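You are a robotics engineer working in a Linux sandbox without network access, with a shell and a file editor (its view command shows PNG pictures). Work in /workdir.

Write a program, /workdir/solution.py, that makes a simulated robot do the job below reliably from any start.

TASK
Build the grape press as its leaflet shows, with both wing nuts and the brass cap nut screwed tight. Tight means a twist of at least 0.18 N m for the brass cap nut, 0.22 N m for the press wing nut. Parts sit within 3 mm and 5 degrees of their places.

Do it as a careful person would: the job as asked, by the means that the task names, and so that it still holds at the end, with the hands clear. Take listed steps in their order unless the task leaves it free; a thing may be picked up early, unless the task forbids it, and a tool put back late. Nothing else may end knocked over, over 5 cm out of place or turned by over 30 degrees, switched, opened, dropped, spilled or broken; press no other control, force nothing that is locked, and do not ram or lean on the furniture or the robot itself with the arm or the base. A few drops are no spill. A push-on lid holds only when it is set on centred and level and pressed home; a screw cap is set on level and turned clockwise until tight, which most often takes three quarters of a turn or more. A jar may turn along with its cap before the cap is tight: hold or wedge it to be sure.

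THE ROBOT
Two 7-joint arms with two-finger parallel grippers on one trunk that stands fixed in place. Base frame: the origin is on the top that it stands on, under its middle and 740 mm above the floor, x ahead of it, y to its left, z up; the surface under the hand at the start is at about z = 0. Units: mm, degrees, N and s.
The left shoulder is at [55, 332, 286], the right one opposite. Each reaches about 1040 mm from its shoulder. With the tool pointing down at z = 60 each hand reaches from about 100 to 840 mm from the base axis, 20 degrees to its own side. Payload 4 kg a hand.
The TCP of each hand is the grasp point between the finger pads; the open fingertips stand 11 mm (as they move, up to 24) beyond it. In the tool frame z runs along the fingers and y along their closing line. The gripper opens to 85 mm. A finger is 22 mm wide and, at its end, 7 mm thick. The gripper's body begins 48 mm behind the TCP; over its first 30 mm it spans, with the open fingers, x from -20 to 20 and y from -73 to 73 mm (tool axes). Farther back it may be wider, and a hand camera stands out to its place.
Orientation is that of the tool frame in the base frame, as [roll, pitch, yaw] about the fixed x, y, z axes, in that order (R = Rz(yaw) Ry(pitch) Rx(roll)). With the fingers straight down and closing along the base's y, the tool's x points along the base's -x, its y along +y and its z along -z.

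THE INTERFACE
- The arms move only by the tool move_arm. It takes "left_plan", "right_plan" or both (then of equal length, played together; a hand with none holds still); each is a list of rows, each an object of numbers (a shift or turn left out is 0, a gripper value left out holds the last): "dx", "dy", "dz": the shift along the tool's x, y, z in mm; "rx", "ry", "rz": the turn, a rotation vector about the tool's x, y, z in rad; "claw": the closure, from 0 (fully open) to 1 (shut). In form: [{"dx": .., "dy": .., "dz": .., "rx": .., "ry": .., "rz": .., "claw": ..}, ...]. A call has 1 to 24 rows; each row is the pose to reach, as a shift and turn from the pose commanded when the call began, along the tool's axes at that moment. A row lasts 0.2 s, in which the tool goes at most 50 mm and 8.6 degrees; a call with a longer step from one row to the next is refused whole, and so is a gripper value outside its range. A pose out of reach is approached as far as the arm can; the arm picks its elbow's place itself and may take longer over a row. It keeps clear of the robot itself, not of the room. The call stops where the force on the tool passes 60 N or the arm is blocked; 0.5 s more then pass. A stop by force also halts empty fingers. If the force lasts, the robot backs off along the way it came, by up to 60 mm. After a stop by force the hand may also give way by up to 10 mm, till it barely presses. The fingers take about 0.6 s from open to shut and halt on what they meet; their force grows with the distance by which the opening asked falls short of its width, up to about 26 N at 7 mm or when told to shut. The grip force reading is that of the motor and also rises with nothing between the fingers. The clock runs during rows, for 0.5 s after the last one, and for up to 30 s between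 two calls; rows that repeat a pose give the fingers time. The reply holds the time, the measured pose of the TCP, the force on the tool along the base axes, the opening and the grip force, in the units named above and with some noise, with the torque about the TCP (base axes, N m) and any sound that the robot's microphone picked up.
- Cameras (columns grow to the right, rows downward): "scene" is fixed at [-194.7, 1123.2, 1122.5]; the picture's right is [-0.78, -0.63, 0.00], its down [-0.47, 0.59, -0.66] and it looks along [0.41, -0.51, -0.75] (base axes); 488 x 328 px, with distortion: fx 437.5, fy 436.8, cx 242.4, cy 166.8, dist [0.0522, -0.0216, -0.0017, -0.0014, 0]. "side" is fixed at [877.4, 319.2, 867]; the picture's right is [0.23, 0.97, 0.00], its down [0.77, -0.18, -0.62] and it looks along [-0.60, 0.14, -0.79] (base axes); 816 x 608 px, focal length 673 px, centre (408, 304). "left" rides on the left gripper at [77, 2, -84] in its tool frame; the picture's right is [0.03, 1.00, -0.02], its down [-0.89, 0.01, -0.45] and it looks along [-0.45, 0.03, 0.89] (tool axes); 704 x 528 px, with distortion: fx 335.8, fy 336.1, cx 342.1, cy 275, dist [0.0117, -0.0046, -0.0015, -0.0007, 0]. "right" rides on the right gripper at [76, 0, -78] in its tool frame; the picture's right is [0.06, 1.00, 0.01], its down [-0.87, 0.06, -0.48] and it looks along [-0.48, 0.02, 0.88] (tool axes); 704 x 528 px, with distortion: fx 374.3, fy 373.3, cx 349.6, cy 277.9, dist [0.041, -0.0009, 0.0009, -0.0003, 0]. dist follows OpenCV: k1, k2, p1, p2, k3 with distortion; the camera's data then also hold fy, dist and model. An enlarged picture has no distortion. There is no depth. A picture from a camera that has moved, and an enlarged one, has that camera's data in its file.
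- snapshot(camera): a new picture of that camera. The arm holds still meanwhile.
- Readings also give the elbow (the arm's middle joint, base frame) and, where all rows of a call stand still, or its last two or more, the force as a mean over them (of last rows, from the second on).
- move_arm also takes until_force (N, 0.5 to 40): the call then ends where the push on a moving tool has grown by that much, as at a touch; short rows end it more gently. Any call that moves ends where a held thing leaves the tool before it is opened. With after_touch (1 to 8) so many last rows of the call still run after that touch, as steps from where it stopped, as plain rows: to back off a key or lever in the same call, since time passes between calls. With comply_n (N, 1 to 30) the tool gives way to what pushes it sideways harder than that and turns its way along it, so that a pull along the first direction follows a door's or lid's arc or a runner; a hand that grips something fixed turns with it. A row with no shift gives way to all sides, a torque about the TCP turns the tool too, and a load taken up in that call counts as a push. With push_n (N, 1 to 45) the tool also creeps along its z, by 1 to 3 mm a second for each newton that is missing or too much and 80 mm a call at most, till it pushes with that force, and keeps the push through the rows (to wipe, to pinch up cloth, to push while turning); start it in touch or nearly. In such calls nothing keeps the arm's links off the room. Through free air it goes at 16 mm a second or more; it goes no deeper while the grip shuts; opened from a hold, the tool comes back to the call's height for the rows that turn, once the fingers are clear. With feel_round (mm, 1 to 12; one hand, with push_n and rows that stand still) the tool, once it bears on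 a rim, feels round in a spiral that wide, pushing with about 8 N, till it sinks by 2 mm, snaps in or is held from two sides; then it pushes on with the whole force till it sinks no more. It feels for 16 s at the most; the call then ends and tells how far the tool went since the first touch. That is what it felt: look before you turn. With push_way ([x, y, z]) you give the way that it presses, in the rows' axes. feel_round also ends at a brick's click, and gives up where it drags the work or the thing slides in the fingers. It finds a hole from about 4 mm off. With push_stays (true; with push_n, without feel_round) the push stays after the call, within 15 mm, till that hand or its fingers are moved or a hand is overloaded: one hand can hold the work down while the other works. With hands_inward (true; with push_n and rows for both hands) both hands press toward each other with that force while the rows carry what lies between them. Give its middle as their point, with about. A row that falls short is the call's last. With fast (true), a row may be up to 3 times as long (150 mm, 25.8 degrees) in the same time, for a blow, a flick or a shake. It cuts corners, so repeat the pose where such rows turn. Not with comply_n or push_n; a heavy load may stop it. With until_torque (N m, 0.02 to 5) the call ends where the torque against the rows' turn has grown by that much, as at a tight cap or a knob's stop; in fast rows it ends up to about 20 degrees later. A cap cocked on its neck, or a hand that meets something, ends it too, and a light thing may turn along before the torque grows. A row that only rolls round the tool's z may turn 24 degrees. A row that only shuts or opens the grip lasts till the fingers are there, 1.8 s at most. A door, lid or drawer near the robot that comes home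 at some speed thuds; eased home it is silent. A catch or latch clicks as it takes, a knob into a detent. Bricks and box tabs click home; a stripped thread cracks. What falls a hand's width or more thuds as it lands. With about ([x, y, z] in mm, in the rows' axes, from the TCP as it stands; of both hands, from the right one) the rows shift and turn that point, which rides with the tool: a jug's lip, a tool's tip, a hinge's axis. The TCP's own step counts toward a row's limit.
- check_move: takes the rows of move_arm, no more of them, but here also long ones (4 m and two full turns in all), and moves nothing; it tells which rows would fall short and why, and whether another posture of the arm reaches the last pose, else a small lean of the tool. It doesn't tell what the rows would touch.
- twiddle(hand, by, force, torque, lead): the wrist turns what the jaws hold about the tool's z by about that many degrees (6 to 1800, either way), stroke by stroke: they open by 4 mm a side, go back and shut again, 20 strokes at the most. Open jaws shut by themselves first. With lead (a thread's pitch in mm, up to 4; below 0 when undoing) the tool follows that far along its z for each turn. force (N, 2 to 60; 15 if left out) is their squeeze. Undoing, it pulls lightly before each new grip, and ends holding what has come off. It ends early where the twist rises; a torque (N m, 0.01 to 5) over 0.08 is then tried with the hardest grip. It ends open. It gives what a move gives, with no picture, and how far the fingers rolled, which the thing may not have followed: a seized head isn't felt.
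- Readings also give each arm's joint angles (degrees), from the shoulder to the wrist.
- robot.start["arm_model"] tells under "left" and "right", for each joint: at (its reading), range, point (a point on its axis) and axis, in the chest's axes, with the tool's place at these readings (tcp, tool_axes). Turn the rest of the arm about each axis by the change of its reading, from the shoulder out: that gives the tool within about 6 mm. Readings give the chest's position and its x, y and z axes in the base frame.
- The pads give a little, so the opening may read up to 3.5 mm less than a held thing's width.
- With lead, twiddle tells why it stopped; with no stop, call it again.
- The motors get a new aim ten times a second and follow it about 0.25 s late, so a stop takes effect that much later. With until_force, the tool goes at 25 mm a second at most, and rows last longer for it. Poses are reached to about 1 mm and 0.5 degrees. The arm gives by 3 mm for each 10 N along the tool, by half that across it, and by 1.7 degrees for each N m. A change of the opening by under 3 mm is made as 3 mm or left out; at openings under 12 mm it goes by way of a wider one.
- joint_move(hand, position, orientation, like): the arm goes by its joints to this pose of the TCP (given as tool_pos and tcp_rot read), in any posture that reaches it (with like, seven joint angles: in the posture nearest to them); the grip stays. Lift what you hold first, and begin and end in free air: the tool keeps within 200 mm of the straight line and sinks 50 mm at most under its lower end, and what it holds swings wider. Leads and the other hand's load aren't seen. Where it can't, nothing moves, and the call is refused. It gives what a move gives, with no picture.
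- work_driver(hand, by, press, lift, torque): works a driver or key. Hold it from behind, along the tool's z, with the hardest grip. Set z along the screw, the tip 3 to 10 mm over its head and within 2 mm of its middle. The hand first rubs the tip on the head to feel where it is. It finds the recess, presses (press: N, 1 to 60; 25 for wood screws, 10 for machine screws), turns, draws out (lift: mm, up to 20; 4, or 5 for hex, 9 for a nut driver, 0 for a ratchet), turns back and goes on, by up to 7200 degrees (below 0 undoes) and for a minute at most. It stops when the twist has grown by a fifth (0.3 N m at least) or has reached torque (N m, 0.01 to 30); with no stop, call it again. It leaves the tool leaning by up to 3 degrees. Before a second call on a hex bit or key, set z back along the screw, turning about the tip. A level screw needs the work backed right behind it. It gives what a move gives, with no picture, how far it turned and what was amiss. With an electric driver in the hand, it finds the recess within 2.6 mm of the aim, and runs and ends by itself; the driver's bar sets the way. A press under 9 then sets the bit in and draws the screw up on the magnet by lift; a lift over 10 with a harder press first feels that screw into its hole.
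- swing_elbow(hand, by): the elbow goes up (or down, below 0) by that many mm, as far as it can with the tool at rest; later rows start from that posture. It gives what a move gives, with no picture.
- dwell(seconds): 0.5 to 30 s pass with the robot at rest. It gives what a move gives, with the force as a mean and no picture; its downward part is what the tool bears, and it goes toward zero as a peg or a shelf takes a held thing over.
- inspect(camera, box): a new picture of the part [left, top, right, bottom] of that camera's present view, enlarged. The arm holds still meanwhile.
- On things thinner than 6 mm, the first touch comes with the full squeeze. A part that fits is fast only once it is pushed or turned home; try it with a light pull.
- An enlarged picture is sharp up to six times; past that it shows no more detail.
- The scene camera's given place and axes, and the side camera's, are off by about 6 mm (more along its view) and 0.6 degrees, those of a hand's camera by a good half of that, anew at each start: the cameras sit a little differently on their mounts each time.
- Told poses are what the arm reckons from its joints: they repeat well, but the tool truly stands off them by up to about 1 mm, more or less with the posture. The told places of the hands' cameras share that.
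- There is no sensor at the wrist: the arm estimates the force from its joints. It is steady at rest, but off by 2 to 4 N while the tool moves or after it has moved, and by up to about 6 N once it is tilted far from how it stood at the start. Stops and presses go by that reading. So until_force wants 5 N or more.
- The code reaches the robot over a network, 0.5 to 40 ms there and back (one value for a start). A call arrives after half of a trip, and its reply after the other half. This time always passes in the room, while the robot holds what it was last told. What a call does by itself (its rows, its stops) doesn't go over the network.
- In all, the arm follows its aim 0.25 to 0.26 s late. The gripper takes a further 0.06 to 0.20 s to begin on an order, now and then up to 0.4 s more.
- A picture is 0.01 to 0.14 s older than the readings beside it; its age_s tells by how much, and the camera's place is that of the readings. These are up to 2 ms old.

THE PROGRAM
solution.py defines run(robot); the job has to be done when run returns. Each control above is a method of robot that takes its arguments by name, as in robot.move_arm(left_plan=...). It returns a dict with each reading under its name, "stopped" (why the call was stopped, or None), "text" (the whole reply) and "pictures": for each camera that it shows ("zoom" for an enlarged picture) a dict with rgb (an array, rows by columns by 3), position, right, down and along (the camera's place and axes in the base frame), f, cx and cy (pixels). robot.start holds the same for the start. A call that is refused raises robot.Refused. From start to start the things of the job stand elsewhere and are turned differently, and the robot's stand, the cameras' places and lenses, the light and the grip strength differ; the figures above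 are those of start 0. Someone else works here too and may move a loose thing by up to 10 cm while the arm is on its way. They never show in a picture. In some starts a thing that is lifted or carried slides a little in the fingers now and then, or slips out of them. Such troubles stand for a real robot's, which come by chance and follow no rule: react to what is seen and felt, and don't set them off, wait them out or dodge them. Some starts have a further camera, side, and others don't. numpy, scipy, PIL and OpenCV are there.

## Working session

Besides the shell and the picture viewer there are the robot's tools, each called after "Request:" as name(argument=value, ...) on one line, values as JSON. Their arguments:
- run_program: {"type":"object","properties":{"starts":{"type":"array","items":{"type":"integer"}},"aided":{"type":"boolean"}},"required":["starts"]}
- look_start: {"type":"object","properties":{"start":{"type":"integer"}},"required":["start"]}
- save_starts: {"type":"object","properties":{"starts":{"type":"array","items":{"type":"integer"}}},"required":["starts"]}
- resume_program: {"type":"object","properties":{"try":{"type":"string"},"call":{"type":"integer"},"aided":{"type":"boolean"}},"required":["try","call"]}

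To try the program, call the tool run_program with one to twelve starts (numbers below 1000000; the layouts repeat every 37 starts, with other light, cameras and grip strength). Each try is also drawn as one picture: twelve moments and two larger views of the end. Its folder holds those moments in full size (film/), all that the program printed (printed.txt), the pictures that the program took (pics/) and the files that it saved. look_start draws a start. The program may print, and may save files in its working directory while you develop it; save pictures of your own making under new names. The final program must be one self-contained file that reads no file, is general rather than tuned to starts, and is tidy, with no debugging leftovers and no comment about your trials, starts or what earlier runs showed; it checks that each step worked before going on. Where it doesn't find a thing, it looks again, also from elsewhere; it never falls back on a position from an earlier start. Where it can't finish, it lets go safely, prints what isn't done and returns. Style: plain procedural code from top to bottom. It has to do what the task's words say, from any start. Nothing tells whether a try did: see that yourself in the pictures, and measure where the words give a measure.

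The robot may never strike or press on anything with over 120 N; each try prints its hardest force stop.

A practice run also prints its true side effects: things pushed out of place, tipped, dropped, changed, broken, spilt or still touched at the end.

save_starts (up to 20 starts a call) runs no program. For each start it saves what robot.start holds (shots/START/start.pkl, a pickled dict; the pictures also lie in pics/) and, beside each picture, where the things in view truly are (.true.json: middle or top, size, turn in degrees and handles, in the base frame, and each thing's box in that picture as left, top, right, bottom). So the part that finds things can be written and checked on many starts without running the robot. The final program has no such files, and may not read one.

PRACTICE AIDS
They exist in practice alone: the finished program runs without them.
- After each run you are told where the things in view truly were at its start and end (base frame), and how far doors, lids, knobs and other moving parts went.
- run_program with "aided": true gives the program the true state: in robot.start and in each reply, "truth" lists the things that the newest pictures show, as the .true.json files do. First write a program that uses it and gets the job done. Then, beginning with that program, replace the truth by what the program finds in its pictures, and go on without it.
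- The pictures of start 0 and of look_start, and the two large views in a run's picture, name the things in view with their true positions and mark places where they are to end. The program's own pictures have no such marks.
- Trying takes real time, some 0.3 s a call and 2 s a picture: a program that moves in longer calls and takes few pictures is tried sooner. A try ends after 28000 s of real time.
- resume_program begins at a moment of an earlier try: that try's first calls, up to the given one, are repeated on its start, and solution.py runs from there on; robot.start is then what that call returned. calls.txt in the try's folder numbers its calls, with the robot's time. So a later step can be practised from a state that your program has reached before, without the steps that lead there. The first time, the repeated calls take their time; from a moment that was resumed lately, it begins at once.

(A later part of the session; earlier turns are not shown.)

```bash
cd /workdir && cat src/d_arms.py src/e_vision.py
```

```text
# ---------------------------------------------------------------- the arms

SIDE = {"left": 1, "right": -1}
SHOULDER = {hand: np.array([60, 330 * side, 285.7]) for hand, side in SIDE.items()}
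UPPER_ARM, FOREARM, WRIST_TO_TCP = 420.8, 314.4, 309.5
DOWN = turn(x=180)
TRAVEL_HEIGHT = 360
MAST_BEARING = -97
WRIST_SOLIDS = [box(-40, 40, -40, 40, -350, -100), box(38, 103, -20, 20, -125, -76), box(-62, -34, -25, 25, -124, -84),
                box(0, 79, -47, 47, -170, -138)]
COLUMNS = shape([lathe(*[(57, z) for z in range(0, 750, 15)], x=60, y=330 * side) for side in SIDE.values()]
                + [lathe(*[(60, z) for z in range(0, 101, 20)])]
                + [lathe((28, z), (28, z + 15), x=10 - z / 4) for z in range(100, 700, 30)], 12)


def fingertip(width):
    """How far the fingertips stand beyond the TCP at an opening."""
    return np.sqrt(57 ** 2 - (width / 2 - 6) ** 2) - 33


@functools.cache
def fingers(width):
    """The shape of the palm and the fingers in the tool frame."""
    y, tip = width / 2, fingertip(width)
    solids = [box(-20, 20, -45, 45, -102, -48)]
    for side in (turn(), turn(z=180)):
        solids += [box(-11, 11, y, y + 7.5, tip - 38, tip, side), box(-8, 8, y + 7, y + 14.5, tip - 40, tip - 6, side),
                   loft((-14, 14, y + 1, y + 17, tip - 38), (-14, 14, y, y + 32, tip - 47), (-20, 20, y, 74, -62),
                        (-20, 20, y, 70, -98), pose=side)]
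    return shape(solids, 20)


def opening(job, hand):
    return job.reading[hand + "_grip_width"]


def tool_pose(job, hand):
    pose = shift(*job.reading[hand + "_tool_pos"])
    pose[:3, :3] = Rotation.from_euler("xyz", job.reading[hand + "_tcp_rot"], degrees=True).as_matrix()
    return pose


def posture(hand, pose):
    """The elbow's bend, the forearm's roll, the wrist's bend and the hand's roll at a tool pose."""
    x, y, z = apply(pose, (0, 0, -WRIST_TO_TCP)) - SHOULDER[hand]
    elbow = np.arccos(np.clip((x * x + y * y + z * z - UPPER_ARM ** 2 - FOREARM ** 2) / (2 * UPPER_ARM * FOREARM), -1, 1))
    slope = np.arctan2(np.hypot(x, y), z) + np.arctan2(UPPER_ARM * np.sin(elbow), FOREARM + UPPER_ARM * np.cos(elbow))
    axes = turn(y=-np.degrees(slope)) @ turn(z=-np.degrees(np.arctan2(y, x))) @ pose
    return np.degrees([elbow, np.arctan2(axes[1, 2], axes[0, 2]), np.arccos(axes[2, 2]), np.arctan2(-axes[2, 1], axes[2, 0])])


def leeway(hand, pose):
    """The angle that is left to the nearest joint limit; it is negative out of reach."""
    elbow, forearm, wrist, roll = posture(hand, pose)
    return min(elbow - 14, 142 - elbow, 100 - abs(forearm), wrist - 14, 114 - wrist, 158 - abs(roll))


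def to_polar(hand, pose, roll=None):
    """A tool pose as bearing and distance from the shoulder, height, two leans and twist."""
    x, y = pose[:2, 3] - SHOULDER[hand][:2]
    bearing = np.degrees(np.arctan2(y, x))
    axes = turn(z=-bearing) @ pose
    lean = swing((0, 0, -1), axes[:3, 2])
    roll = posture(hand, pose)[3] if roll is None else roll
    return np.array([bearing, np.hypot(x, y), pose[2, 3], *lean[:2], wrap(yaw_of(turn(*-lean) @ axes) + roll) - roll])


def from_polar(hand, polar):
    bearing, distance, height, lean_x, lean_y, twist = polar
    return shift(*SHOULDER[hand][:2]) @ turn(z=bearing) @ shift(distance, 0, height) @ turn(lean_x, lean_y) @ turn(z=twist) @ DOWN


def raised(hand, polar, height):
    """The polar pose lifted to a height: upright at the top, within reach and clear of the robot."""
    if polar[2] > height - 5:
        return polar
    share = np.clip((height - 150) / (TRAVEL_HEIGHT - 150), 0, 1)
    x, y = from_polar(hand, polar)[:2, 3] - SHOULDER[hand][:2]
    if y * SIDE[hand] < -150:
        x += share * max(0, 175 - x)
    distance = np.hypot(x, y)
    polar = np.array([np.degrees(np.arctan2(y, x)), distance + share * max(0, 200 - distance), height,
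                      *polar[3:5] * (1 - share), np.clip(polar[5], -155 - 25 * (1 - share), 155 + 25 * (1 - share))])
    while polar[1] > 400 and (np.array([-1, 0, 1, 0]) * posture(hand, from_polar(hand, polar)) > [-16, 0, 113, 0]).any():
        polar[1] -= 5
    return polar


def route(job, hand, goal):
    """The legs of the way to the goal, each a list of tool poses: up if need be, across, and down if need be."""
    start = to_polar(hand, tool_pose(job, hand), job.reading[hand + "_joint angles"][6] * SIDE[hand])
    end = to_polar(hand, goal)
    heights = np.linspace(150, TRAVEL_HEIGHT, 5)
    up, down = ([polar] + [raised(hand, polar, height) for height in heights] for polar in (start, end))
    middle = (up[-1] + down[-1]) / 2
    sweep = abs(up[-1][0] - down[-1][0])
    bulge = max(middle[1] * np.cos(np.radians(sweep / 2)), min(7 * sweep, 330)) - middle[1]
    across = [up[-1] + (down[-1] - up[-1]) * t + np.array([0, 4 * t * (1 - t) * bulge, 0, 0, 0, 0]) for t in np.linspace(0, 1, 13)]
    for polar in across[1:-1]:
        polar[1] = min(polar[1], 200 + 17 * max(0, polar[0] * SIDE[hand] - MAST_BEARING))
    return [paced([from_polar(hand, polar) for a, b in zip(leg, leg[1:]) for polar in np.linspace(a, b, int(norm(a - b)) + 2)])
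            for leg in (up, across, down[::-1]) if norm(leg[0] - leg[-1]) > 0]


def line(start, goal):
    step = inv(start) @ goal
    return [nudged(start, np.r_[step[:3, 3], turn_of(step)] * t) for t in np.linspace(0, 1, 200)]


def paced(path, stride=40):
    """A finely spaced path thinned out to one pose for each row."""
    steps = [inv(a) @ b for a, b in zip(path, path[1:])]
    done = np.cumsum([0] + [max(norm(step[:3, 3]) / stride, norm(turn_of(step)) / 6.5) + 1e-6 for step in steps])
    marks = np.linspace(0, done[-1], int(done[-1]) + 2)[1:]
    return [path[round(index)] for index in np.interp(marks, done, range(len(path)))]


def rows_from(origin, poses):
    steps = [inv(origin) @ pose for pose in poses]
    return [dict(zip(("dx", "dy", "dz", "rx", "ry", "rz"), np.r_[step[:3, 3], np.radians(turn_of(step))].round(5).tolist()))
            for step in steps]


def send(job, hand, rows, **options):
    """Plays the rows and tells whether they ran to their end."""
    job.reading = job.robot.move_arm(**{hand + "_plan": rows}, **options)
    return not job.reading["stopped"]


def follow(job, hand, poses, **options):
    """Goes through the poses, one for each row, and tells whether nothing stopped the tool or kept it from the last."""
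    if not is_near(tool_pose(job, hand), poses[0], 49, 8.5):
        poses = paced(line(tool_pose(job, hand), poses[0])) + poses[1:]
    origins = [tool_pose(job, hand), *poses]
    if not all(send(job, hand, rows_from(origins[first], poses[first:first + 24]), **options) for first in range(0, len(poses), 24)):
        return False
    return "out of reach" not in job.reading["text"] or is_near(tool_pose(job, hand), poses[-1], 2, 1.5)


def straighten(job, hand):
    """Brings the elbow back over the line from the shoulder to the wrist, once it has drifted far from there."""
    if abs(job.reading[hand + "_joint angles"][2]) < 65:
        return
    x, y, _ = apply(tool_pose(job, hand), (0, 0, -WRIST_TO_TCP)) - SHOULDER[hand]
    elbow, _, wrist, roll = posture(hand, tool_pose(job, hand)).tolist()
    with contextlib.suppress(job.robot.Refused):
        job.reading = job.robot.joint_move(
            hand=hand, position=job.reading[hand + "_tool_pos"], orientation=job.reading[hand + "_tcp_rot"],
            like=[-SIDE[hand] * float(np.degrees(np.arctan2(y, x))), 20, 0, elbow, 0, wrist, SIDE[hand] * roll])


def travel(job, hand, goal):
    """Goes up, across and down to the goal, and tells whether the tool got there."""
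    for _ in range(2):
        for leg in route(job, hand, goal):
            if tool_pose(job, hand)[2, 3] > TRAVEL_HEIGHT - 40:
                straighten(job, hand)
            if not follow(job, hand, leg):
                break
        else:
            return True
        if job.reading["stopped"]:
            break
    return False


def move(job, hand, goal, stride=40, **options):
    return follow(job, hand, paced(line(tool_pose(job, hand), goal), stride), **options)


def set_opening(job, hand, width):
    send(job, hand, [{"claw": float(np.clip(1 - width / 85, 0, 1))}])


def park(job, hand):
    rest = from_polar(hand, (72 * SIDE[hand], 350, 400, 0, 0, 0))
    if norm((tool_pose(job, hand) - rest)[:3, 3]) > 30:
        travel(job, hand, rest)


def visit(job, hand, goal):
    """Takes one hand to the goal, with the other one out of its way."""
    park(job, "left" if hand == "right" else "right")
    job.hand = hand
    return travel(job, hand, goal)


# ---------------------------------------------------------------- pictures

def camera_pose(shot):
    pose = shift(*shot["position"])
    pose[:3, :3] = Rotation.from_matrix(np.transpose([shot["right"], shot["down"], shot["along"]])).as_matrix()
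    return pose


def project(picture, points):
    local = apply(inv(picture.pose), points)
    return picture.centre + picture.focal * local[..., :2] / np.maximum(local[..., 2:], 1)


def inside(picture, pixels, margin):
    return ((pixels > margin) & (pixels < np.array(picture.image.shape[1::-1]) - 1 - margin)).all(-1)


def plan_view(picture, image, corner, cell, counts):
    """An image of the picture's size laid onto the level plane through corner, and where it covers it."""
    lens = np.array([[picture.focal, 0, picture.centre[0]], [0, picture.focal, picture.centre[1]], [0, 0, 1]])
    mapping = lens @ (inv(picture.pose) @ shift(*corner))[:3, [0, 1, 3]] @ np.diag([cell, cell, 1])
    flags = cv2.INTER_LINEAR | cv2.WARP_INVERSE_MAP
    covered = cv2.warpPerspective(np.ones(image.shape[:2], np.uint8), mapping, counts, flags=flags)
    return (cv2.warpPerspective(image, mapping, counts, flags=flags, borderMode=cv2.BORDER_REPLICATE),
            cv2.erode(covered, np.ones((3, 3))))


def edge_field(image):
    """For each pixel, the squared colour gradient as a complex number with twice the gradient's angle."""
    gradient = cv2.Sobel(image, -1, 1, 0, scale=1 / 8) + 1j * cv2.Sobel(image, -1, 0, 1, scale=1 / 8)
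    return np.einsum("ijk,ijk->ij", gradient, gradient)


def sized(job, pose):
    return pose @ np.diag([job.size, job.size, job.size, 1])


def scan(job, picture, name, guess, reach, yaws, cell, count):
    """The poses at the height of the guess, and within reach of it, where the picture has most of a part's edges."""
    form = SHAPES[name]
    rest = sized(job, shift(*-guess[:3, 3]) @ guess)
    points, ways = apply(rest, form.points), form.ways @ guess[:3, :3].T
    eyes = [apply(turn(z=angle), (170, 0, 500)) for angle in range(10, 360, 60)]
    weights = sum(~hidden_by([(form, rest)], points, eye) for eye in eyes) * (abs(ways[:, 2]) < 0.35)
    radius = norm(points[:, :2], axis=1).max() + 2 * cell
    side = fft.next_fast_len(int(2 * (reach + radius) / cell) + 1)
    corner = guess[:3, 3] - (side // 2 * cell, side // 2 * cell, 0)
    image = cv2.GaussianBlur(picture.image, (0, 0), 0.5 * cell * picture.focal / norm((picture.pose - guess)[:3, 3]))
    levels, left = [], weights.copy()
    while len(levels) < 4 and left.sum() > 0.1 * weights.sum():
        near = abs(points[:, 2] - np.unique(points[:, 2].round())[:, None]) < 1.5 * cell
        chosen = near[np.argmax(near @ left)] & (left > 0)
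        view, covered = plan_view(picture, image, corner + (0, 0, points[chosen, 2].mean()), cell, (side, side))
        field = edge_field(view)
        strength = abs(field)
        field *= covered / (strength + cv2.blur(strength, (7, 7)) + 1e-4)
        levels.append((chosen, fft.fft2(field)))
        left[chosen] = 0
    best, best_yaw = np.zeros((2, side, side), np.float32)
    for yaw in yaws:
        spin = np.exp(1j * np.radians(yaw))
        total = 0
        for chosen, spectrum in levels:
            places = points[chosen] @ (1, 1j, 0) * spin / cell
            template = np.zeros((side, side), np.complex64)
            np.add.at(template, (places.imag.round().astype(int), places.real.round().astype(int)),
                      -weights[chosen] * (ways[chosen] @ (1, 1j, 0) * spin) ** 2)
            total = total + spectrum * fft.fft2(template).conj()
        match = fft.ifft2(total).real
        best_yaw[match > best] = yaw
        best = np.maximum(best, match)
    rows, columns = np.nonzero((best == cv2.dilate(best, np.ones((7, 7)))) & (best > 0))
    peaks = [(row, column) for row, column in zip(rows, columns) if max(abs(row - side // 2), abs(column - side // 2)) * cell <= reach]
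    return [shift(*corner + (column * cell, row * cell, 0)) @ turn(z=best_yaw[row, column]) @ shift(*-guess[:3, 3]) @ guess
            for row, column in sorted(peaks, key=lambda peak: -best[peak])[:count]]


def edges_across(picture, pixels, normals, reach):
    """The places and the weights of the picture's edges along each normal."""
    steps = np.arange(-reach - 1, reach + 2)
    spots = pixels[:, None] + steps[:, None] * normals[:, None]
    tangents = normals[:, None, ::-1] * (-1, 1)
    samples = sum(cv2.remap(picture.edges, np.float32(spots + along * tangents), None, cv2.INTER_LINEAR) for along in (-2, 0, 2)) / 3
    doubled = (normals @ (1, 1j))[:, None] ** 2
    across = np.maximum(samples[..., 0] * doubled.real + samples[..., 1] * doubled.imag, 0)
    before, here, after = np.sqrt([across[:, :-2], across[:, 1:-1], across[:, 2:]])
    peak = (here > before) & (here >= after)
    return (steps[1:-1] + peak * 0.5 * (before - after) / np.minimum(before - 2 * here + after, -1e-9),
            peak * (across / (samples[..., 2] + picture.grain))[:, 1:-1] ** 2)


def fit(job, picture, name, guess, spread, slack, screens=()):
    """Fits a part's edges to the picture's: its pose, how well its edges match and what share of them is in view.

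    spread: how far the pose may be from the guess along and about its axes; slack: how far the edges may be;
    screens: the bodies that may hide it."""
    form, eye = SHAPES[name], picture.pose[:3, 3]
    stiffness = np.diag(1 / np.square(np.maximum(spread, 1e-3)))
    pixels_per_mm = picture.focal / norm(eye - guess[:3, 3])
    finest = max(1.0, 0.25 * pixels_per_mm)
    pose, moved = guess, np.zeros(6)
    for stage, blur in enumerate([*np.geomspace(max(slack * pixels_per_mm, finest), finest, 6), finest]):
        placing = sized(job, pose)
        if stage in (0, 4):
            points, ways = outline(form, apply(inv(placing), eye))
            places = apply(placing, points)
            shown = ~hidden_by([(form, placing)], places, eye)
            seen = shown & inside(picture, project(picture, places), 4)
            seen[seen] = ~hidden_by([picture.fingers, *screens], places[seen], eye)
            points, ways = points[seen], ways[seen]
            if len(points) < 12:
                return Record(pose=guess, score=0.0, share=0.0)
        pixels = project(picture, apply(placing, points))
        tangents = (project(picture, apply(placing, points + ways / 10)) - pixels) * 10
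        lengths = norm(tangents, axis=1) + 1e-12
        normals = tangents[:, ::-1] * (-1, 1) / lengths[:, None]
        worth = np.minimum(lengths / pixels_per_mm, 1)
        offsets, weights = edges_across(picture, pixels, normals, int(3 * blur) + 1)
        slopes = np.transpose([((project(picture, apply(sized(job, nudged(pose, step)), points)) - pixels) * normals).sum(1)
                               for step in np.eye(6) / 100]) * 100
        step = np.zeros(6)
        for _ in range(5):
            pull = weights * np.exp(-0.5 * ((offsets - (slopes @ step)[:, None]) / blur) ** 2)
            trust = 0.3 * worth / (pull.sum(1) + 0.3) / blur ** 2
            step = np.linalg.solve(slopes.T @ (slopes * (trust * pull.sum(1))[:, None]) + stiffness,
                                   slopes.T @ (trust * (pull * offsets).sum(1)) - stiffness @ moved)
        pose, moved = nudged(pose, step), moved + step
    facing = worth * (0.05 + (np.array([(np.cos(a), np.sin(a)) for a in np.arange(8) * np.pi / 8]) @ normals.T) ** 4)
    return Record(pose=pose, score=(facing @ pull.max(1) / facing.sum(1)).min(), share=seen.sum() / shown.sum())


def best_of(sightings):
    return max(sightings, key=lambda sighting: sighting.score)


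def fit_round(job, picture, name, guess, spread, screens=()):
    """The best of the fits that begin all round a guess, as a single one may settle on the wrong edges."""
    steps = [side * step for step in np.diag(spread) for side in (-1, 1) if step.max() >= 1]
    return best_of([fit(job, picture, name, guess, spread, slack, screens) for slack in (0.8, 2)]
                   + [fit(job, picture, name, nudged(guess, step), spread, 1, screens) for step in steps])


def locate(job, picture, name, guess, reach, turning, spread, count=3, screens=()):
    """Sightings of a part that is shifted and turned from the guess by up to so much, the best first."""
    part = PARTS[name]
    cell = part.cell if reach > 40 else part.cell / 2
    pitch = np.degrees(2.5 * cell / part.radius)
    steps = int(min(turning, part.period / 2) / pitch + 0.5)
    poses = scan(job, picture, name, guess, reach, np.arange(-steps, steps + 1) * pitch, cell, count)
    sightings = [fit(job, picture, name, pose, spread, cell, screens) for pose in poses or [guess]]
    sightings.sort(key=lambda sighting: -sighting.score)
    if part.lookalike and turning > part.lookalike and sightings[0].score > part.sure / 2:
        turned = [fit(job, picture, name, sightings[0].pose @ turn(z=yaw), spread, cell, screens)
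                  for yaw in range(0, part.period, part.lookalike)]
        sightings[0] = best_of(turned)
    return sightings


def take_picture(job, hand, frame):
    shot = job.robot.inspect(camera=hand, box=[int(edge) for edge in frame])["pictures"]["zoom"]
    image = cv2.GaussianBlur(np.log(np.float32(shot["rgb"]) + 20), (0, 0), 0.8)
    field = edge_field(image)
    tool = camera_pose(shot) @ inv(job.cameras[hand].told)
    return Record(tool=tool, pose=tool @ job.cameras[hand].mount, focal=shot["f"], centre=np.array([shot["cx"], shot["cy"]]),
                  image=image, edges=np.dstack([field.real, field.imag, abs(field)]), grain=4 * np.median(abs(field)) + 2e-5,
                  fingers=(fingers(round(opening(job, hand))), tool))


def seen_at(job, hand, tool, points):
    """Where points show in a hand camera's whole view, as shares of its width and height."""
    camera = job.cameras[hand]
    return project(Record(pose=tool @ camera.mount, focal=camera.focal, centre=camera.centre), points) / camera.frame


def look(job, hand, point, radius):
    """An enlarged picture of what lies within a radius of a point."""
    camera, tool = job.cameras[hand], tool_pose(job, hand)
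    depth = apply(inv(tool @ camera.mount), point)[2]
    half = np.clip(camera.focal * radius / max(depth, 1) / camera.frame[1], 1 / 12, 1 / 2)
    middle = np.clip(seen_at(job, hand, tool, point), half, 1 - half)
    return take_picture(job, hand, np.r_[(middle - half) * camera.frame, (middle + half) * camera.frame])
```

```bash
cd /workdir && cat src/f_survey.py src/g_plan.py
```

```text
# ---------------------------------------------------------------- finding things

class Stuck(Exception):
    """The job can't go on."""


LOOSE_PARTS = {"full rack": 1, "crossbar": 1, "hoop": 1, "strainer": 1, "handle": 1, "wing nut": 2, "washer": 2, "cap nut": 1}
ON_TABLE = (5, 5, 0.7, 0.1, 0.1, 10)
IN_RACK = (3, 3, 0.7, 1.5, 1.5, 8)
MAP_CELL, MAP_SIDE = 3, 400


def placed_on(job, pose, seat):
    """The pose of a seat that is given at nominal size in the frame of another pose."""
    return sized(job, pose) @ seat @ inv(sized(job, np.eye(4)))


def bodies(job, but=()):
    return [(SHAPES[thing.name], sized(job, thing.pose)) for thing in job.things if not any(thing is other for other in but)]


def apart(a, b):
    return norm(a[:2, 3] - b[:2, 3])


def off_robot(hand, tool):
    """Whether a pose high over the table keeps the hand and the wrist well away from the robot's columns."""
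    return all(norm(point[:2] - SHOULDER[hand][:2]) > 190 and (point[0] > 200 or point[1] * SIDE[hand] > 450 and point[0] > -100)
               for point in apply(tool, [(0, 0, 0), (0, 0, -WRIST_TO_TCP)]))


def spots_round(centre, radius, spacing):
    steps = np.arange(-radius, radius + 1, spacing)
    return np.array([centre + (x, y, 0) for x in steps for y in steps if np.hypot(x, y) <= radius and centre[0] + x > -110])


def sweep(job, centre, radius):
    """Yields pictures, from places not used before, that together show the table round a point."""
    spots = spots_round(centre, radius, radius / 10)
    views = []
    for view in itertools.product(SIDE, range(-75, 111, 15), (300, 420, 540), range(-150, 151, 60)):
        hand, bearing, distance, twist = view
        tool = from_polar(hand, (bearing * SIDE[hand], distance, 400, 0, 0, twist))
        if off_robot(hand, tool) and view not in job.views_used[-30:]:
            views.append((view, tool, (abs(seen_at(job, hand, tool, spots) - (0.5, 0.31)) < (0.42, 0.23)).all(1)))
    wanted = 2 - norm(spots - centre, axis=1) / radius
    while True:
        view, tool, shown = max(views, key=lambda entry: wanted @ entry[2] * (1 if entry[0][0] == job.hand else 0.6))
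        if wanted @ shown < 4:
            return
        wanted[shown] = 0
        job.views_used.append(view)
        visit(job, view[0], tool)
        width, height = job.cameras[view[0]].frame
        for left in (0, 0.375 * width):
            yield take_picture(job, view[0], (left, 0, left + 0.625 * width, 0.625 * height))


def aim_of(picture, height):
    """The pose on a level plane that the middle of a picture shows."""
    ray = picture.pose[:3, :3] @ (*(np.array(picture.image.shape[1::-1]) / 2 - picture.centre) / picture.focal, 1)
    return shift(*picture.pose[:3, 3] + ray * (height - picture.pose[2, 3]) / ray[2])


def views_of(job, hands, point, count):
    """Hands and tool poses that show a point: the steepest view first, then each as unlike the others as can be."""
    options = []
    leans = [np.eye(4)] + [turn(22 * np.cos(a), 22 * np.sin(a)) for a in np.arange(8) * np.pi / 4]
    for hand, lean, yaw, aside in itertools.product(hands, leans, range(0, 360, 40), (-0.45, 0, 0.45)):
        mount = job.cameras[hand].mount
        for depth in range(330, 750, 50):
            tool = shift(*point) @ lean @ turn(z=yaw) @ DOWN @ shift(*-apply(mount, depth * np.array([aside, -0.3, 1])))
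            if tool[2, 3] > TRAVEL_HEIGHT and leeway(hand, tool) > 3 and off_robot(hand, tool):
                eye = (tool @ mount)[:3, 3] - point
                options.append(Record(view=(hand, tool), effort=norm(eye[:2]) + depth + 600 + 150 * (hand != job.hand),
                                      traits=np.r_[tool[:2, 0], 3 * tool[:2, 2], eye[:2] / 250, 2 * aside]))
                break
    chosen = sorted(options, key=lambda option: option.effort)[:1]
    while 0 < len(chosen) < min(count, len(options)):
        chosen.append(max(options, key=lambda option: min(norm(option.traits - other.traits) for other in chosen) / option.effort))
    return [option.view for option in chosen]


def find_base(job):
    """Finds the press's base roughly, starting where the scene camera points."""
    scene = camera_pose(job.robot.start["pictures"]["scene"])
    centre = scene[:3, 3] - scene[:3, 2] * scene[2, 3] / scene[2, 2]
    centre[:2] = np.clip(centre[:2], (200, -500), (450, 500))
    for picture in itertools.chain.from_iterable(sweep(job, centre, radius) for radius in (300, 400, 800)):
        for job.size in (0.95, 1.03):
            best = locate(job, picture, "base", aim_of(picture, 0), 330, 180, (20, 20, 25, 0.4, 0.4, 5), 2)[0]
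            if best.score > PARTS["base"].sure and best.share > 0.6:
                eye = picture.pose[:3, 3]
                stretch = eye[2] / (eye[2] - best.pose[2, 3])
                job.size *= stretch
                job.base.pose = shift(*eye + (best.pose[:3, 3] - eye) * stretch) @ turn(z=yaw_of(best.pose))
                return
    raise Stuck("the base was not found")


def adjust(job, sightings):
    """Finds the base's pose, the kit's size and the cameras' mounts that best explain the sightings; tells the misfit."""
    def unpack(values):
        mounts = {hand: nudged(job.cameras[hand].told, step) for hand, step in zip(SIDE, values[5:].reshape(2, 6))}
        return job.base.pose @ shift(*values[:3]) @ turn(z=values[3]), 1 + values[4] / 100, mounts

    def misfits(values):
        base, stretch, mounts = unpack(values)
        errors = [inv(tool) @ base @ inv(shift(*seen[:3, 3] * (stretch - 1)) @ seen) @ inv(mounts[hand]) for hand, tool, seen in sightings]
        return np.concatenate([np.r_[error[:3, 3] / 0.5, turn_of(error) / 0.07] for error in errors]
                              + [values[5:] / np.tile(np.repeat((6, 0.5), 3), 2)])

    solution = least_squares(misfits, np.zeros(17), loss="soft_l1")
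    job.base.pose, stretch, mounts = unpack(solution.x)
    job.size *= stretch
    for hand in SIDE:
        job.cameras[hand].mount = mounts[hand]
    return np.median(abs(solution.fun))


def calibrate(job):
    """Looks at the base from many sides to learn its pose, the kit's size and how the hand cameras truly sit."""
    middle = apply(job.base.pose, (0, 0, 75))
    pictures = []
    for hand in sorted(SIDE, key=lambda hand: hand != job.hand):
        for _, tool in sorted(views_of(job, [hand], middle, 7), key=lambda view: posture(*view)[3]):
            visit(job, hand, tool)
            pictures.append((hand, look(job, hand, middle, 150)))
    for heights in ((-15, 0, 15), (0,)):
        sightings = []
        for hand, picture in pictures:
            picture.pose = picture.tool @ job.cameras[hand].mount
            best = best_of(locate(job, picture, "base", shift(z=z) @ job.base.pose, 41, 3, (15, 15, 15, 1, 1, 3), 2)[0] for z in heights)
            if best.score > PARTS["base"].sure:
                sightings.append((hand, picture.tool, inv(picture.pose) @ best.pose))
        if len(sightings) < 5:
            return False
        misfit = adjust(job, sightings)
    return misfit < 2


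def add_to_map(job, layers, picture):
    """Adds up, seen from above: the number of views, the rise from table to paper colour, and the sharp edges."""
    corner, counts = job.base.pose[:3, 3] - np.array([1, 1, 0]) * MAP_SIDE * MAP_CELL / 2, (MAP_SIDE, MAP_SIDE)
    pale, covered = plan_view(picture, cv2.medianBlur(picture.image @ np.float32([-1, 0, 2]), 5), corner, MAP_CELL, counts)
    pale = cv2.morphologyEx(pale, cv2.MORPH_CLOSE, np.ones((5, 5)))
    rise = cv2.Sobel(pale, -1, 1, 0) + 1j * cv2.Sobel(pale, -1, 0, 1)
    sharp = abs(edge_field(cv2.morphologyEx(picture.image, cv2.MORPH_CLOSE, np.ones((9, 9))))) > 0.005
    sharp = plan_view(picture, cv2.dilate(np.uint8(sharp), np.ones((15, 15))), corner + (0, 0, 20), MAP_CELL, counts)[0]
    layers += covered * np.array([covered, rise / (abs(rise) + 2), sharp])


def read_map(job, layers):
    """Finds the leaflet by its lower edge, which faces the base, and the patches where other things lie."""
    views, half = layers[0].real, MAP_SIDE // 2
    across, along = np.meshgrid(*[(np.arange(MAP_SIDE) - half) * MAP_CELL] * 2)
    edges = []
    for yaw in range(0, 360, 2):
        rise = (layers[1] * np.exp(-1j * np.radians(yaw))).real / (views + 0.5)
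        rise = cv2.warpAffine(rise, cv2.getRotationMatrix2D((half, half), yaw, 1), rise.shape)
        rise = cv2.blur(rise, (3, 400 // MAP_CELL)) * (across > 130) * (np.hypot(across, along) < 450)
        edges.append((rise.max(), yaw, across.flat[rise.argmax()], along.flat[rise.argmax()]))
    _, yaw, x, y = max(edges)
    job.leaflet = shift(*job.base.pose[:3, 3]) @ turn(z=yaw) @ shift(x, y)
    busy = cv2.morphologyEx(np.uint8(layers[2].real > 0.55 * views), cv2.MORPH_CLOSE, np.ones((5, 5)))
    busy = cv2.morphologyEx(busy, cv2.MORPH_OPEN, cv2.getStructuringElement(cv2.MORPH_ELLIPSE, (21, 21)))[::3, ::3] > 0
    job.clutter = job.base.pose[:3, 3] + np.dstack([across, along, 0 * along])[::3, ::3][busy]


def is_on(job, thing, pose, margin):
    """Whether a pose lies within a margin of a thing's footprint."""
    return (SHAPES[thing.name].footprint @ (*apply(inv(sized(job, thing.pose)), pose[:3, 3])[:2], 1)).max() < margin


def is_taken(job, pose, things):
    """Whether a sighting falls on the leaflet, the robot or one of these things."""
    x, y, _ = apply(inv(job.leaflet), pose[:3, 3])
    return (0 < x < 400 and abs(y) < 190 or norm(COLUMNS.points[:, :2] - pose[:2, 3], axis=1).min() < 5
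            or any(is_on(job, thing, pose, 8) for thing in things))


def sightings_in(job, picture, name):
    part = PARTS[name]
    found = locate(job, picture, name, aim_of(picture, job.base.pose[2, 3]), 330, 180, ON_TABLE, 6 if part.radius < 65 else 2)
    return [sighting for sighting in found if sighting.score > part.sure and sighting.share > (0.95 if part.radius < 65 else 0.6)]


def survey(job):
    """Finds all the loose parts, and what else stands round the base."""
    layers = np.zeros((3, MAP_SIDE, MAP_SIDE), complex)
    sightings = {name: [] for name in LOOSE_PARTS}
    for radius in (480, 480, 560, 700):
        for picture in sweep(job, job.base.pose[:3, 3], radius):
            add_to_map(job, layers, picture)
            for name in LOOSE_PARTS:
                sightings[name] += sightings_in(job, picture, name)
        read_map(job, layers)
        job.things, missing = [job.base], []
        for name, count in LOOSE_PARTS.items():
            for sighting in sorted(sightings[name], key=lambda sighting: -sighting.score * sighting.share ** 0.3):
                if count and not is_taken(job, sighting.pose, job.things) and apart(sighting.pose, job.base.pose) < radius + 60:
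                    job.things.append(Record(name=name, pose=sighting.pose, seat=None))
                    count -= 1
            missing += [name] * count
        if not missing:
            break
    else:
        raise Stuck("not found: " + ", ".join(missing))
    for thing in job.things:
        if PARTS[thing.name].radius > 40:
            job.clutter = job.clutter[norm(job.clutter - thing.pose[:3, 3], axis=1) > PARTS[thing.name].radius + 25]


def find_staves(job):
    """Finds the rack and each stave on it. Wood on wood shows poorly, so several views have to agree."""
    rack = next(thing for thing in job.things if thing.name == "full rack")
    rack.name, best_score, pictures, guesses = "rack", 0, [], []
    for hand, tool in views_of(job, SIDE, apply(rack.pose, (0, 0, 70)), 6):
        visit(job, hand, tool)
        picture = look(job, hand, apply(rack.pose, (0, 0, 70)), 135)
        pictures.append(picture)
        best = locate(job, picture, "full rack", rack.pose, 100, 180, ON_TABLE)[0]
        if best.score > best_score:
            rack.pose, best_score = best.pose, best.score
        screens = bodies(job)
        found = [fit(job, picture, "stave", placed_on(job, rack.pose, seat), IN_RACK, 1.5, screens) for seat in RACK_SEATS]
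        found += locate(job, picture, "stave", placed_on(job, rack.pose, shift(z=10)), 125, 12, IN_RACK, 25, screens)
        guesses += [sighting.pose for sighting in found if sighting.score > 0.2 and is_on(job, rack, sighting.pose, 3)]
        if len(pictures) < 3:
            continue
        scores = [np.mean([fit(job, view, "stave", guess, (0.7, 0.7, 0.5, 0.3, 0.3, 2), 1, screens).score for view in pictures])
                  for guess in guesses]
        staves = []
        for index in np.argsort(scores)[::-1]:
            if scores[index] > PARTS["stave"].sure and not any(is_on(job, stave, guesses[index], 6) for stave in staves):
                staves.append(Record(name="stave", pose=guesses[index], seat=None))
        if len(staves) >= 10:
            job.things += staves[:10]
            return
    raise Stuck("not all staves were found")


# ---------------------------------------------------------------- choosing grips

HOVER = 85
UNFIT = 1000


@functools.cache
def cloud(name):
    """Points all over a part, for keeping clear of it."""
    points = np.vstack([outline(SHAPES[name], np.array(eye))[0] for eye in ((1e4, 0, 0), (0, 1e4, 0))])
    return points[np.unique((points / 4).round(), axis=0, return_index=True)[1]]


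def obstacles(job, but=None):
    leaflet = [(0.55 * z - 5, y, z) for z in range(0, 310, 12) for y in range(-228, 229, 12)]
    return np.vstack([COLUMNS.points, apply(job.leaflet, leaflet)]
                     + [apply(sized(job, thing.pose), cloud(thing.name)) for thing in job.things if thing is not but])


def clearance(tool, width, points):
    """The distance from the gripper to the nearest of the points that stand higher than its fingertips."""
    lowest = apply(tool, [(x, 0, fingertip(width)) for x in (-11, 11)])[:, 2].min()
    local = apply(inv(tool), points[points[:, 2] > lowest])
    local = local[(abs(local[:, :2]) < (125, 95)).all(1)]
    return min((local @ solid.planes[:, :3].T + solid.planes[:, 3]).max(1).min(initial=20) for solid in fingers(width).solids + WRIST_SOLIDS)


def is_hemmed_in(hand, tool, width):
    """Whether the arm would meet the other arm or the mast at a tool pose, or the gripper would on its way up."""
    shoulder, other = SHOULDER[hand][:2], SHOULDER[hand][:2] * (1, -1)
    arm = np.linspace(shoulder, apply(tool, (0, 0, -WRIST_TO_TCP))[:2], 30)
    if norm(arm - other, axis=1).min() < 115 or norm(arm - (-110, 0), axis=1).min() < 110:
        return True
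    points = COLUMNS.points[(norm(COLUMNS.points[:, :2] - tool[:2, 3], axis=1) < 250)
                            & ((norm(COLUMNS.points[:, :2] - shoulder, axis=1) > 100) | (COLUMNS.points[:, 2] < 400))]
    polar = to_polar(hand, tool)
    return len(points) > 0 and any(clearance(from_polar(hand, raised(hand, polar, height)), width, points) < 0
                                   for height in np.linspace(150, TRAVEL_HEIGHT, 4))


def awkwardness(job, hand, tool, width, points, rise):
    """The cost of working at a tool pose, from which the hand must be able to back off and to rise."""
    lean = lean_of(tool @ DOWN)
    if lean > 52:
        return UNFIT
    poses = [tool, tool @ shift(z=-HOVER), shift(z=rise) @ tool]
    slack = min(leeway(hand, pose) for pose in poses)
    if slack < 0:
        return UNFIT
    gap = min(clearance(pose, width, points) for pose in poses + [tool @ shift(z=-HOVER / 2)])
    if gap < 1 or is_hemmed_in(hand, poses[1], width):
        return UNFIT
    clutter = np.vstack([job.clutter + (0, 0, z) for z in (20, 45)])
    failures = sum(other == hand and norm((pose - tool)[:3] / (0.4, 0.4, 0.2, 30)) < 1.5 for other, pose in job.failed)
    return ((lean / 15) ** 2 + (max(0, 15 - slack) / 10) ** 2 + 20 / gap - 1 + (20 - clearance(tool, width, clutter)) / 15
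            + 8 * failures)


def grasps(job, name):
    """All the ways to hold a part: the tool's pose in the part's frame, and the width between the fingers."""
    for place in PARTS[name].grips:
        width = place.width * job.size
        for yaw, tilt in itertools.product(place.yaws, (0, -10, 10, -20, 20, -32, 32, -45, 45)):
            inset = min(place.room * job.size / (np.cos(np.radians(tilt)) + abs(np.sin(np.radians(tilt)))), 13)
            corner = max(0, 11 - inset) * np.clip(tilt / 25, -1, 1)
            tool = shift(*place.centre * job.size) @ turn(z=yaw) @ turn(y=tilt) @ DOWN @ shift(-corner, 0, inset - fingertip(width))
            yield Record(tool=tool, tilt=tilt, width=width, open=round(width + 14))


def best_plan(job, part, source, goal, screwed=False):
    """The least awkward hand and grasp that take a part from one pose to another. A screwed part needs room to turn."""
    points = obstacles(job, but=part)
    costs = {}

    def cost_at(hand, tool, width, rise):
        key = hand, width, (tool.round(2) + 0).tobytes()
        if key not in costs:
            costs[key] = awkwardness(job, hand, tool, width, points[norm(points[:, :2] - tool[:2, 3], axis=1) < 130 + points[:, 2]], rise)
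        return costs[key]

    goals = [goal @ turn(z=yaw) for yaw in ((0, 180) if PARTS[part.name].period and not screwed else ANY_YAW)]
    best = Record(cost=UNFIT, part=part)
    for grasp, hand in itertools.product(sorted(grasps(job, part.name), key=lambda grasp: abs(grasp.tilt)), SIDE):
        if screwed and (grasp.tilt or grasp.width > 35) or (grasp.tilt / 15) ** 2 > best.cost:
            continue
        taking = cost_at(hand, source @ grasp.tool, grasp.open, 40) + 0.3 * (hand != job.hand)
        for end in goals:
            if taking < best.cost:
                cost = taking + max(cost_at(hand, end @ turn(z=-angle) @ grasp.tool, grasp.open, HOVER)
                                    for angle in range(0, 201 if screwed else 1, 40))
                if cost < best.cost:
                    best = Record(cost=cost, part=part, hand=hand, grasp=grasp, goal=end, seat=None)
    return best


def free_places(job, part, goal):
    """Places to set a part down between the hand that is nearest to it and the hand that is nearest to its goal."""
    if part.name == "stave":
        rack = next(thing for thing in job.things if thing.name == "rack")
        seats = [placed_on(job, rack.pose, seat) for seat in RACK_SEATS]
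        return [seat for seat in seats if all(apart(seat, thing.pose) > 30 for thing in job.things if thing.name == "stave")]
    points = np.vstack([obstacles(job, but=part), job.clutter])
    among = ConvexHull([thing.pose[:2, 3] for thing in job.things] + [job.leaflet[:2, 3]] + [SHOULDER[hand][:2] for hand in SIDE]).equations
    shoulders = [min(SHOULDER.values(), key=lambda shoulder: norm(shoulder[:2] - pose[:2, 3])) for pose in (part.pose, goal)]

    def cost(spot):
        room = norm(points[:, :2] - spot[:2], axis=1).min() - PARTS[part.name].radius
        stretch = max(abs(norm(shoulder[:2] - spot[:2]) - 480) for shoulder in shoulders)
        return UNFIT if room < 15 or (among @ (*spot[:2], 1)).max() > 0 else (stretch / 130) ** 4 + 60 / room

    spots = sorted(spots_round(job.base.pose[:3, 3], 500, 25), key=cost)[:4]
    yaws = range(0, 180, 45) if PARTS[part.name].period else [0]
    return [shift(*spot) @ turn(z=yaw) for spot in spots if cost(spot) < UNFIT for yaw in yaws]



def plan_for(job, name, seat):
    """How to bring a loose part to a seat, or to a better place on its way there if that is too awkward."""
    goal, screwed = placed_on(job, job.base.pose, seat), "nut" in name
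    loose = [thing for thing in job.things if thing.name == name and thing.seat is None]
    plans = []
    for part in sorted(loose, key=lambda part: min([apart(part.pose, other.pose) for other in loose if other is not part] + [35])):
        plans.append(best_plan(job, part, part.pose, goal, screwed))
        if plans[-1].cost < 7:
            break
    best = min(plans, key=lambda plan: plan.cost)
    best.seat, least = seat, best.cost
    for part in sorted(loose, key=lambda part: part is not best.part):
        for place in free_places(job, part, goal) if least > 16 else []:
            onward = best_plan(job, part, place, goal, screwed).cost + 8
            if onward < least:
                relay = best_plan(job, part, part.pose, place)
                if relay.cost + onward < least:
                    best, least = relay, relay.cost + onward
    if least >= UNFIT:
        raise Stuck(f"the {name} is out of reach")
    return best
```

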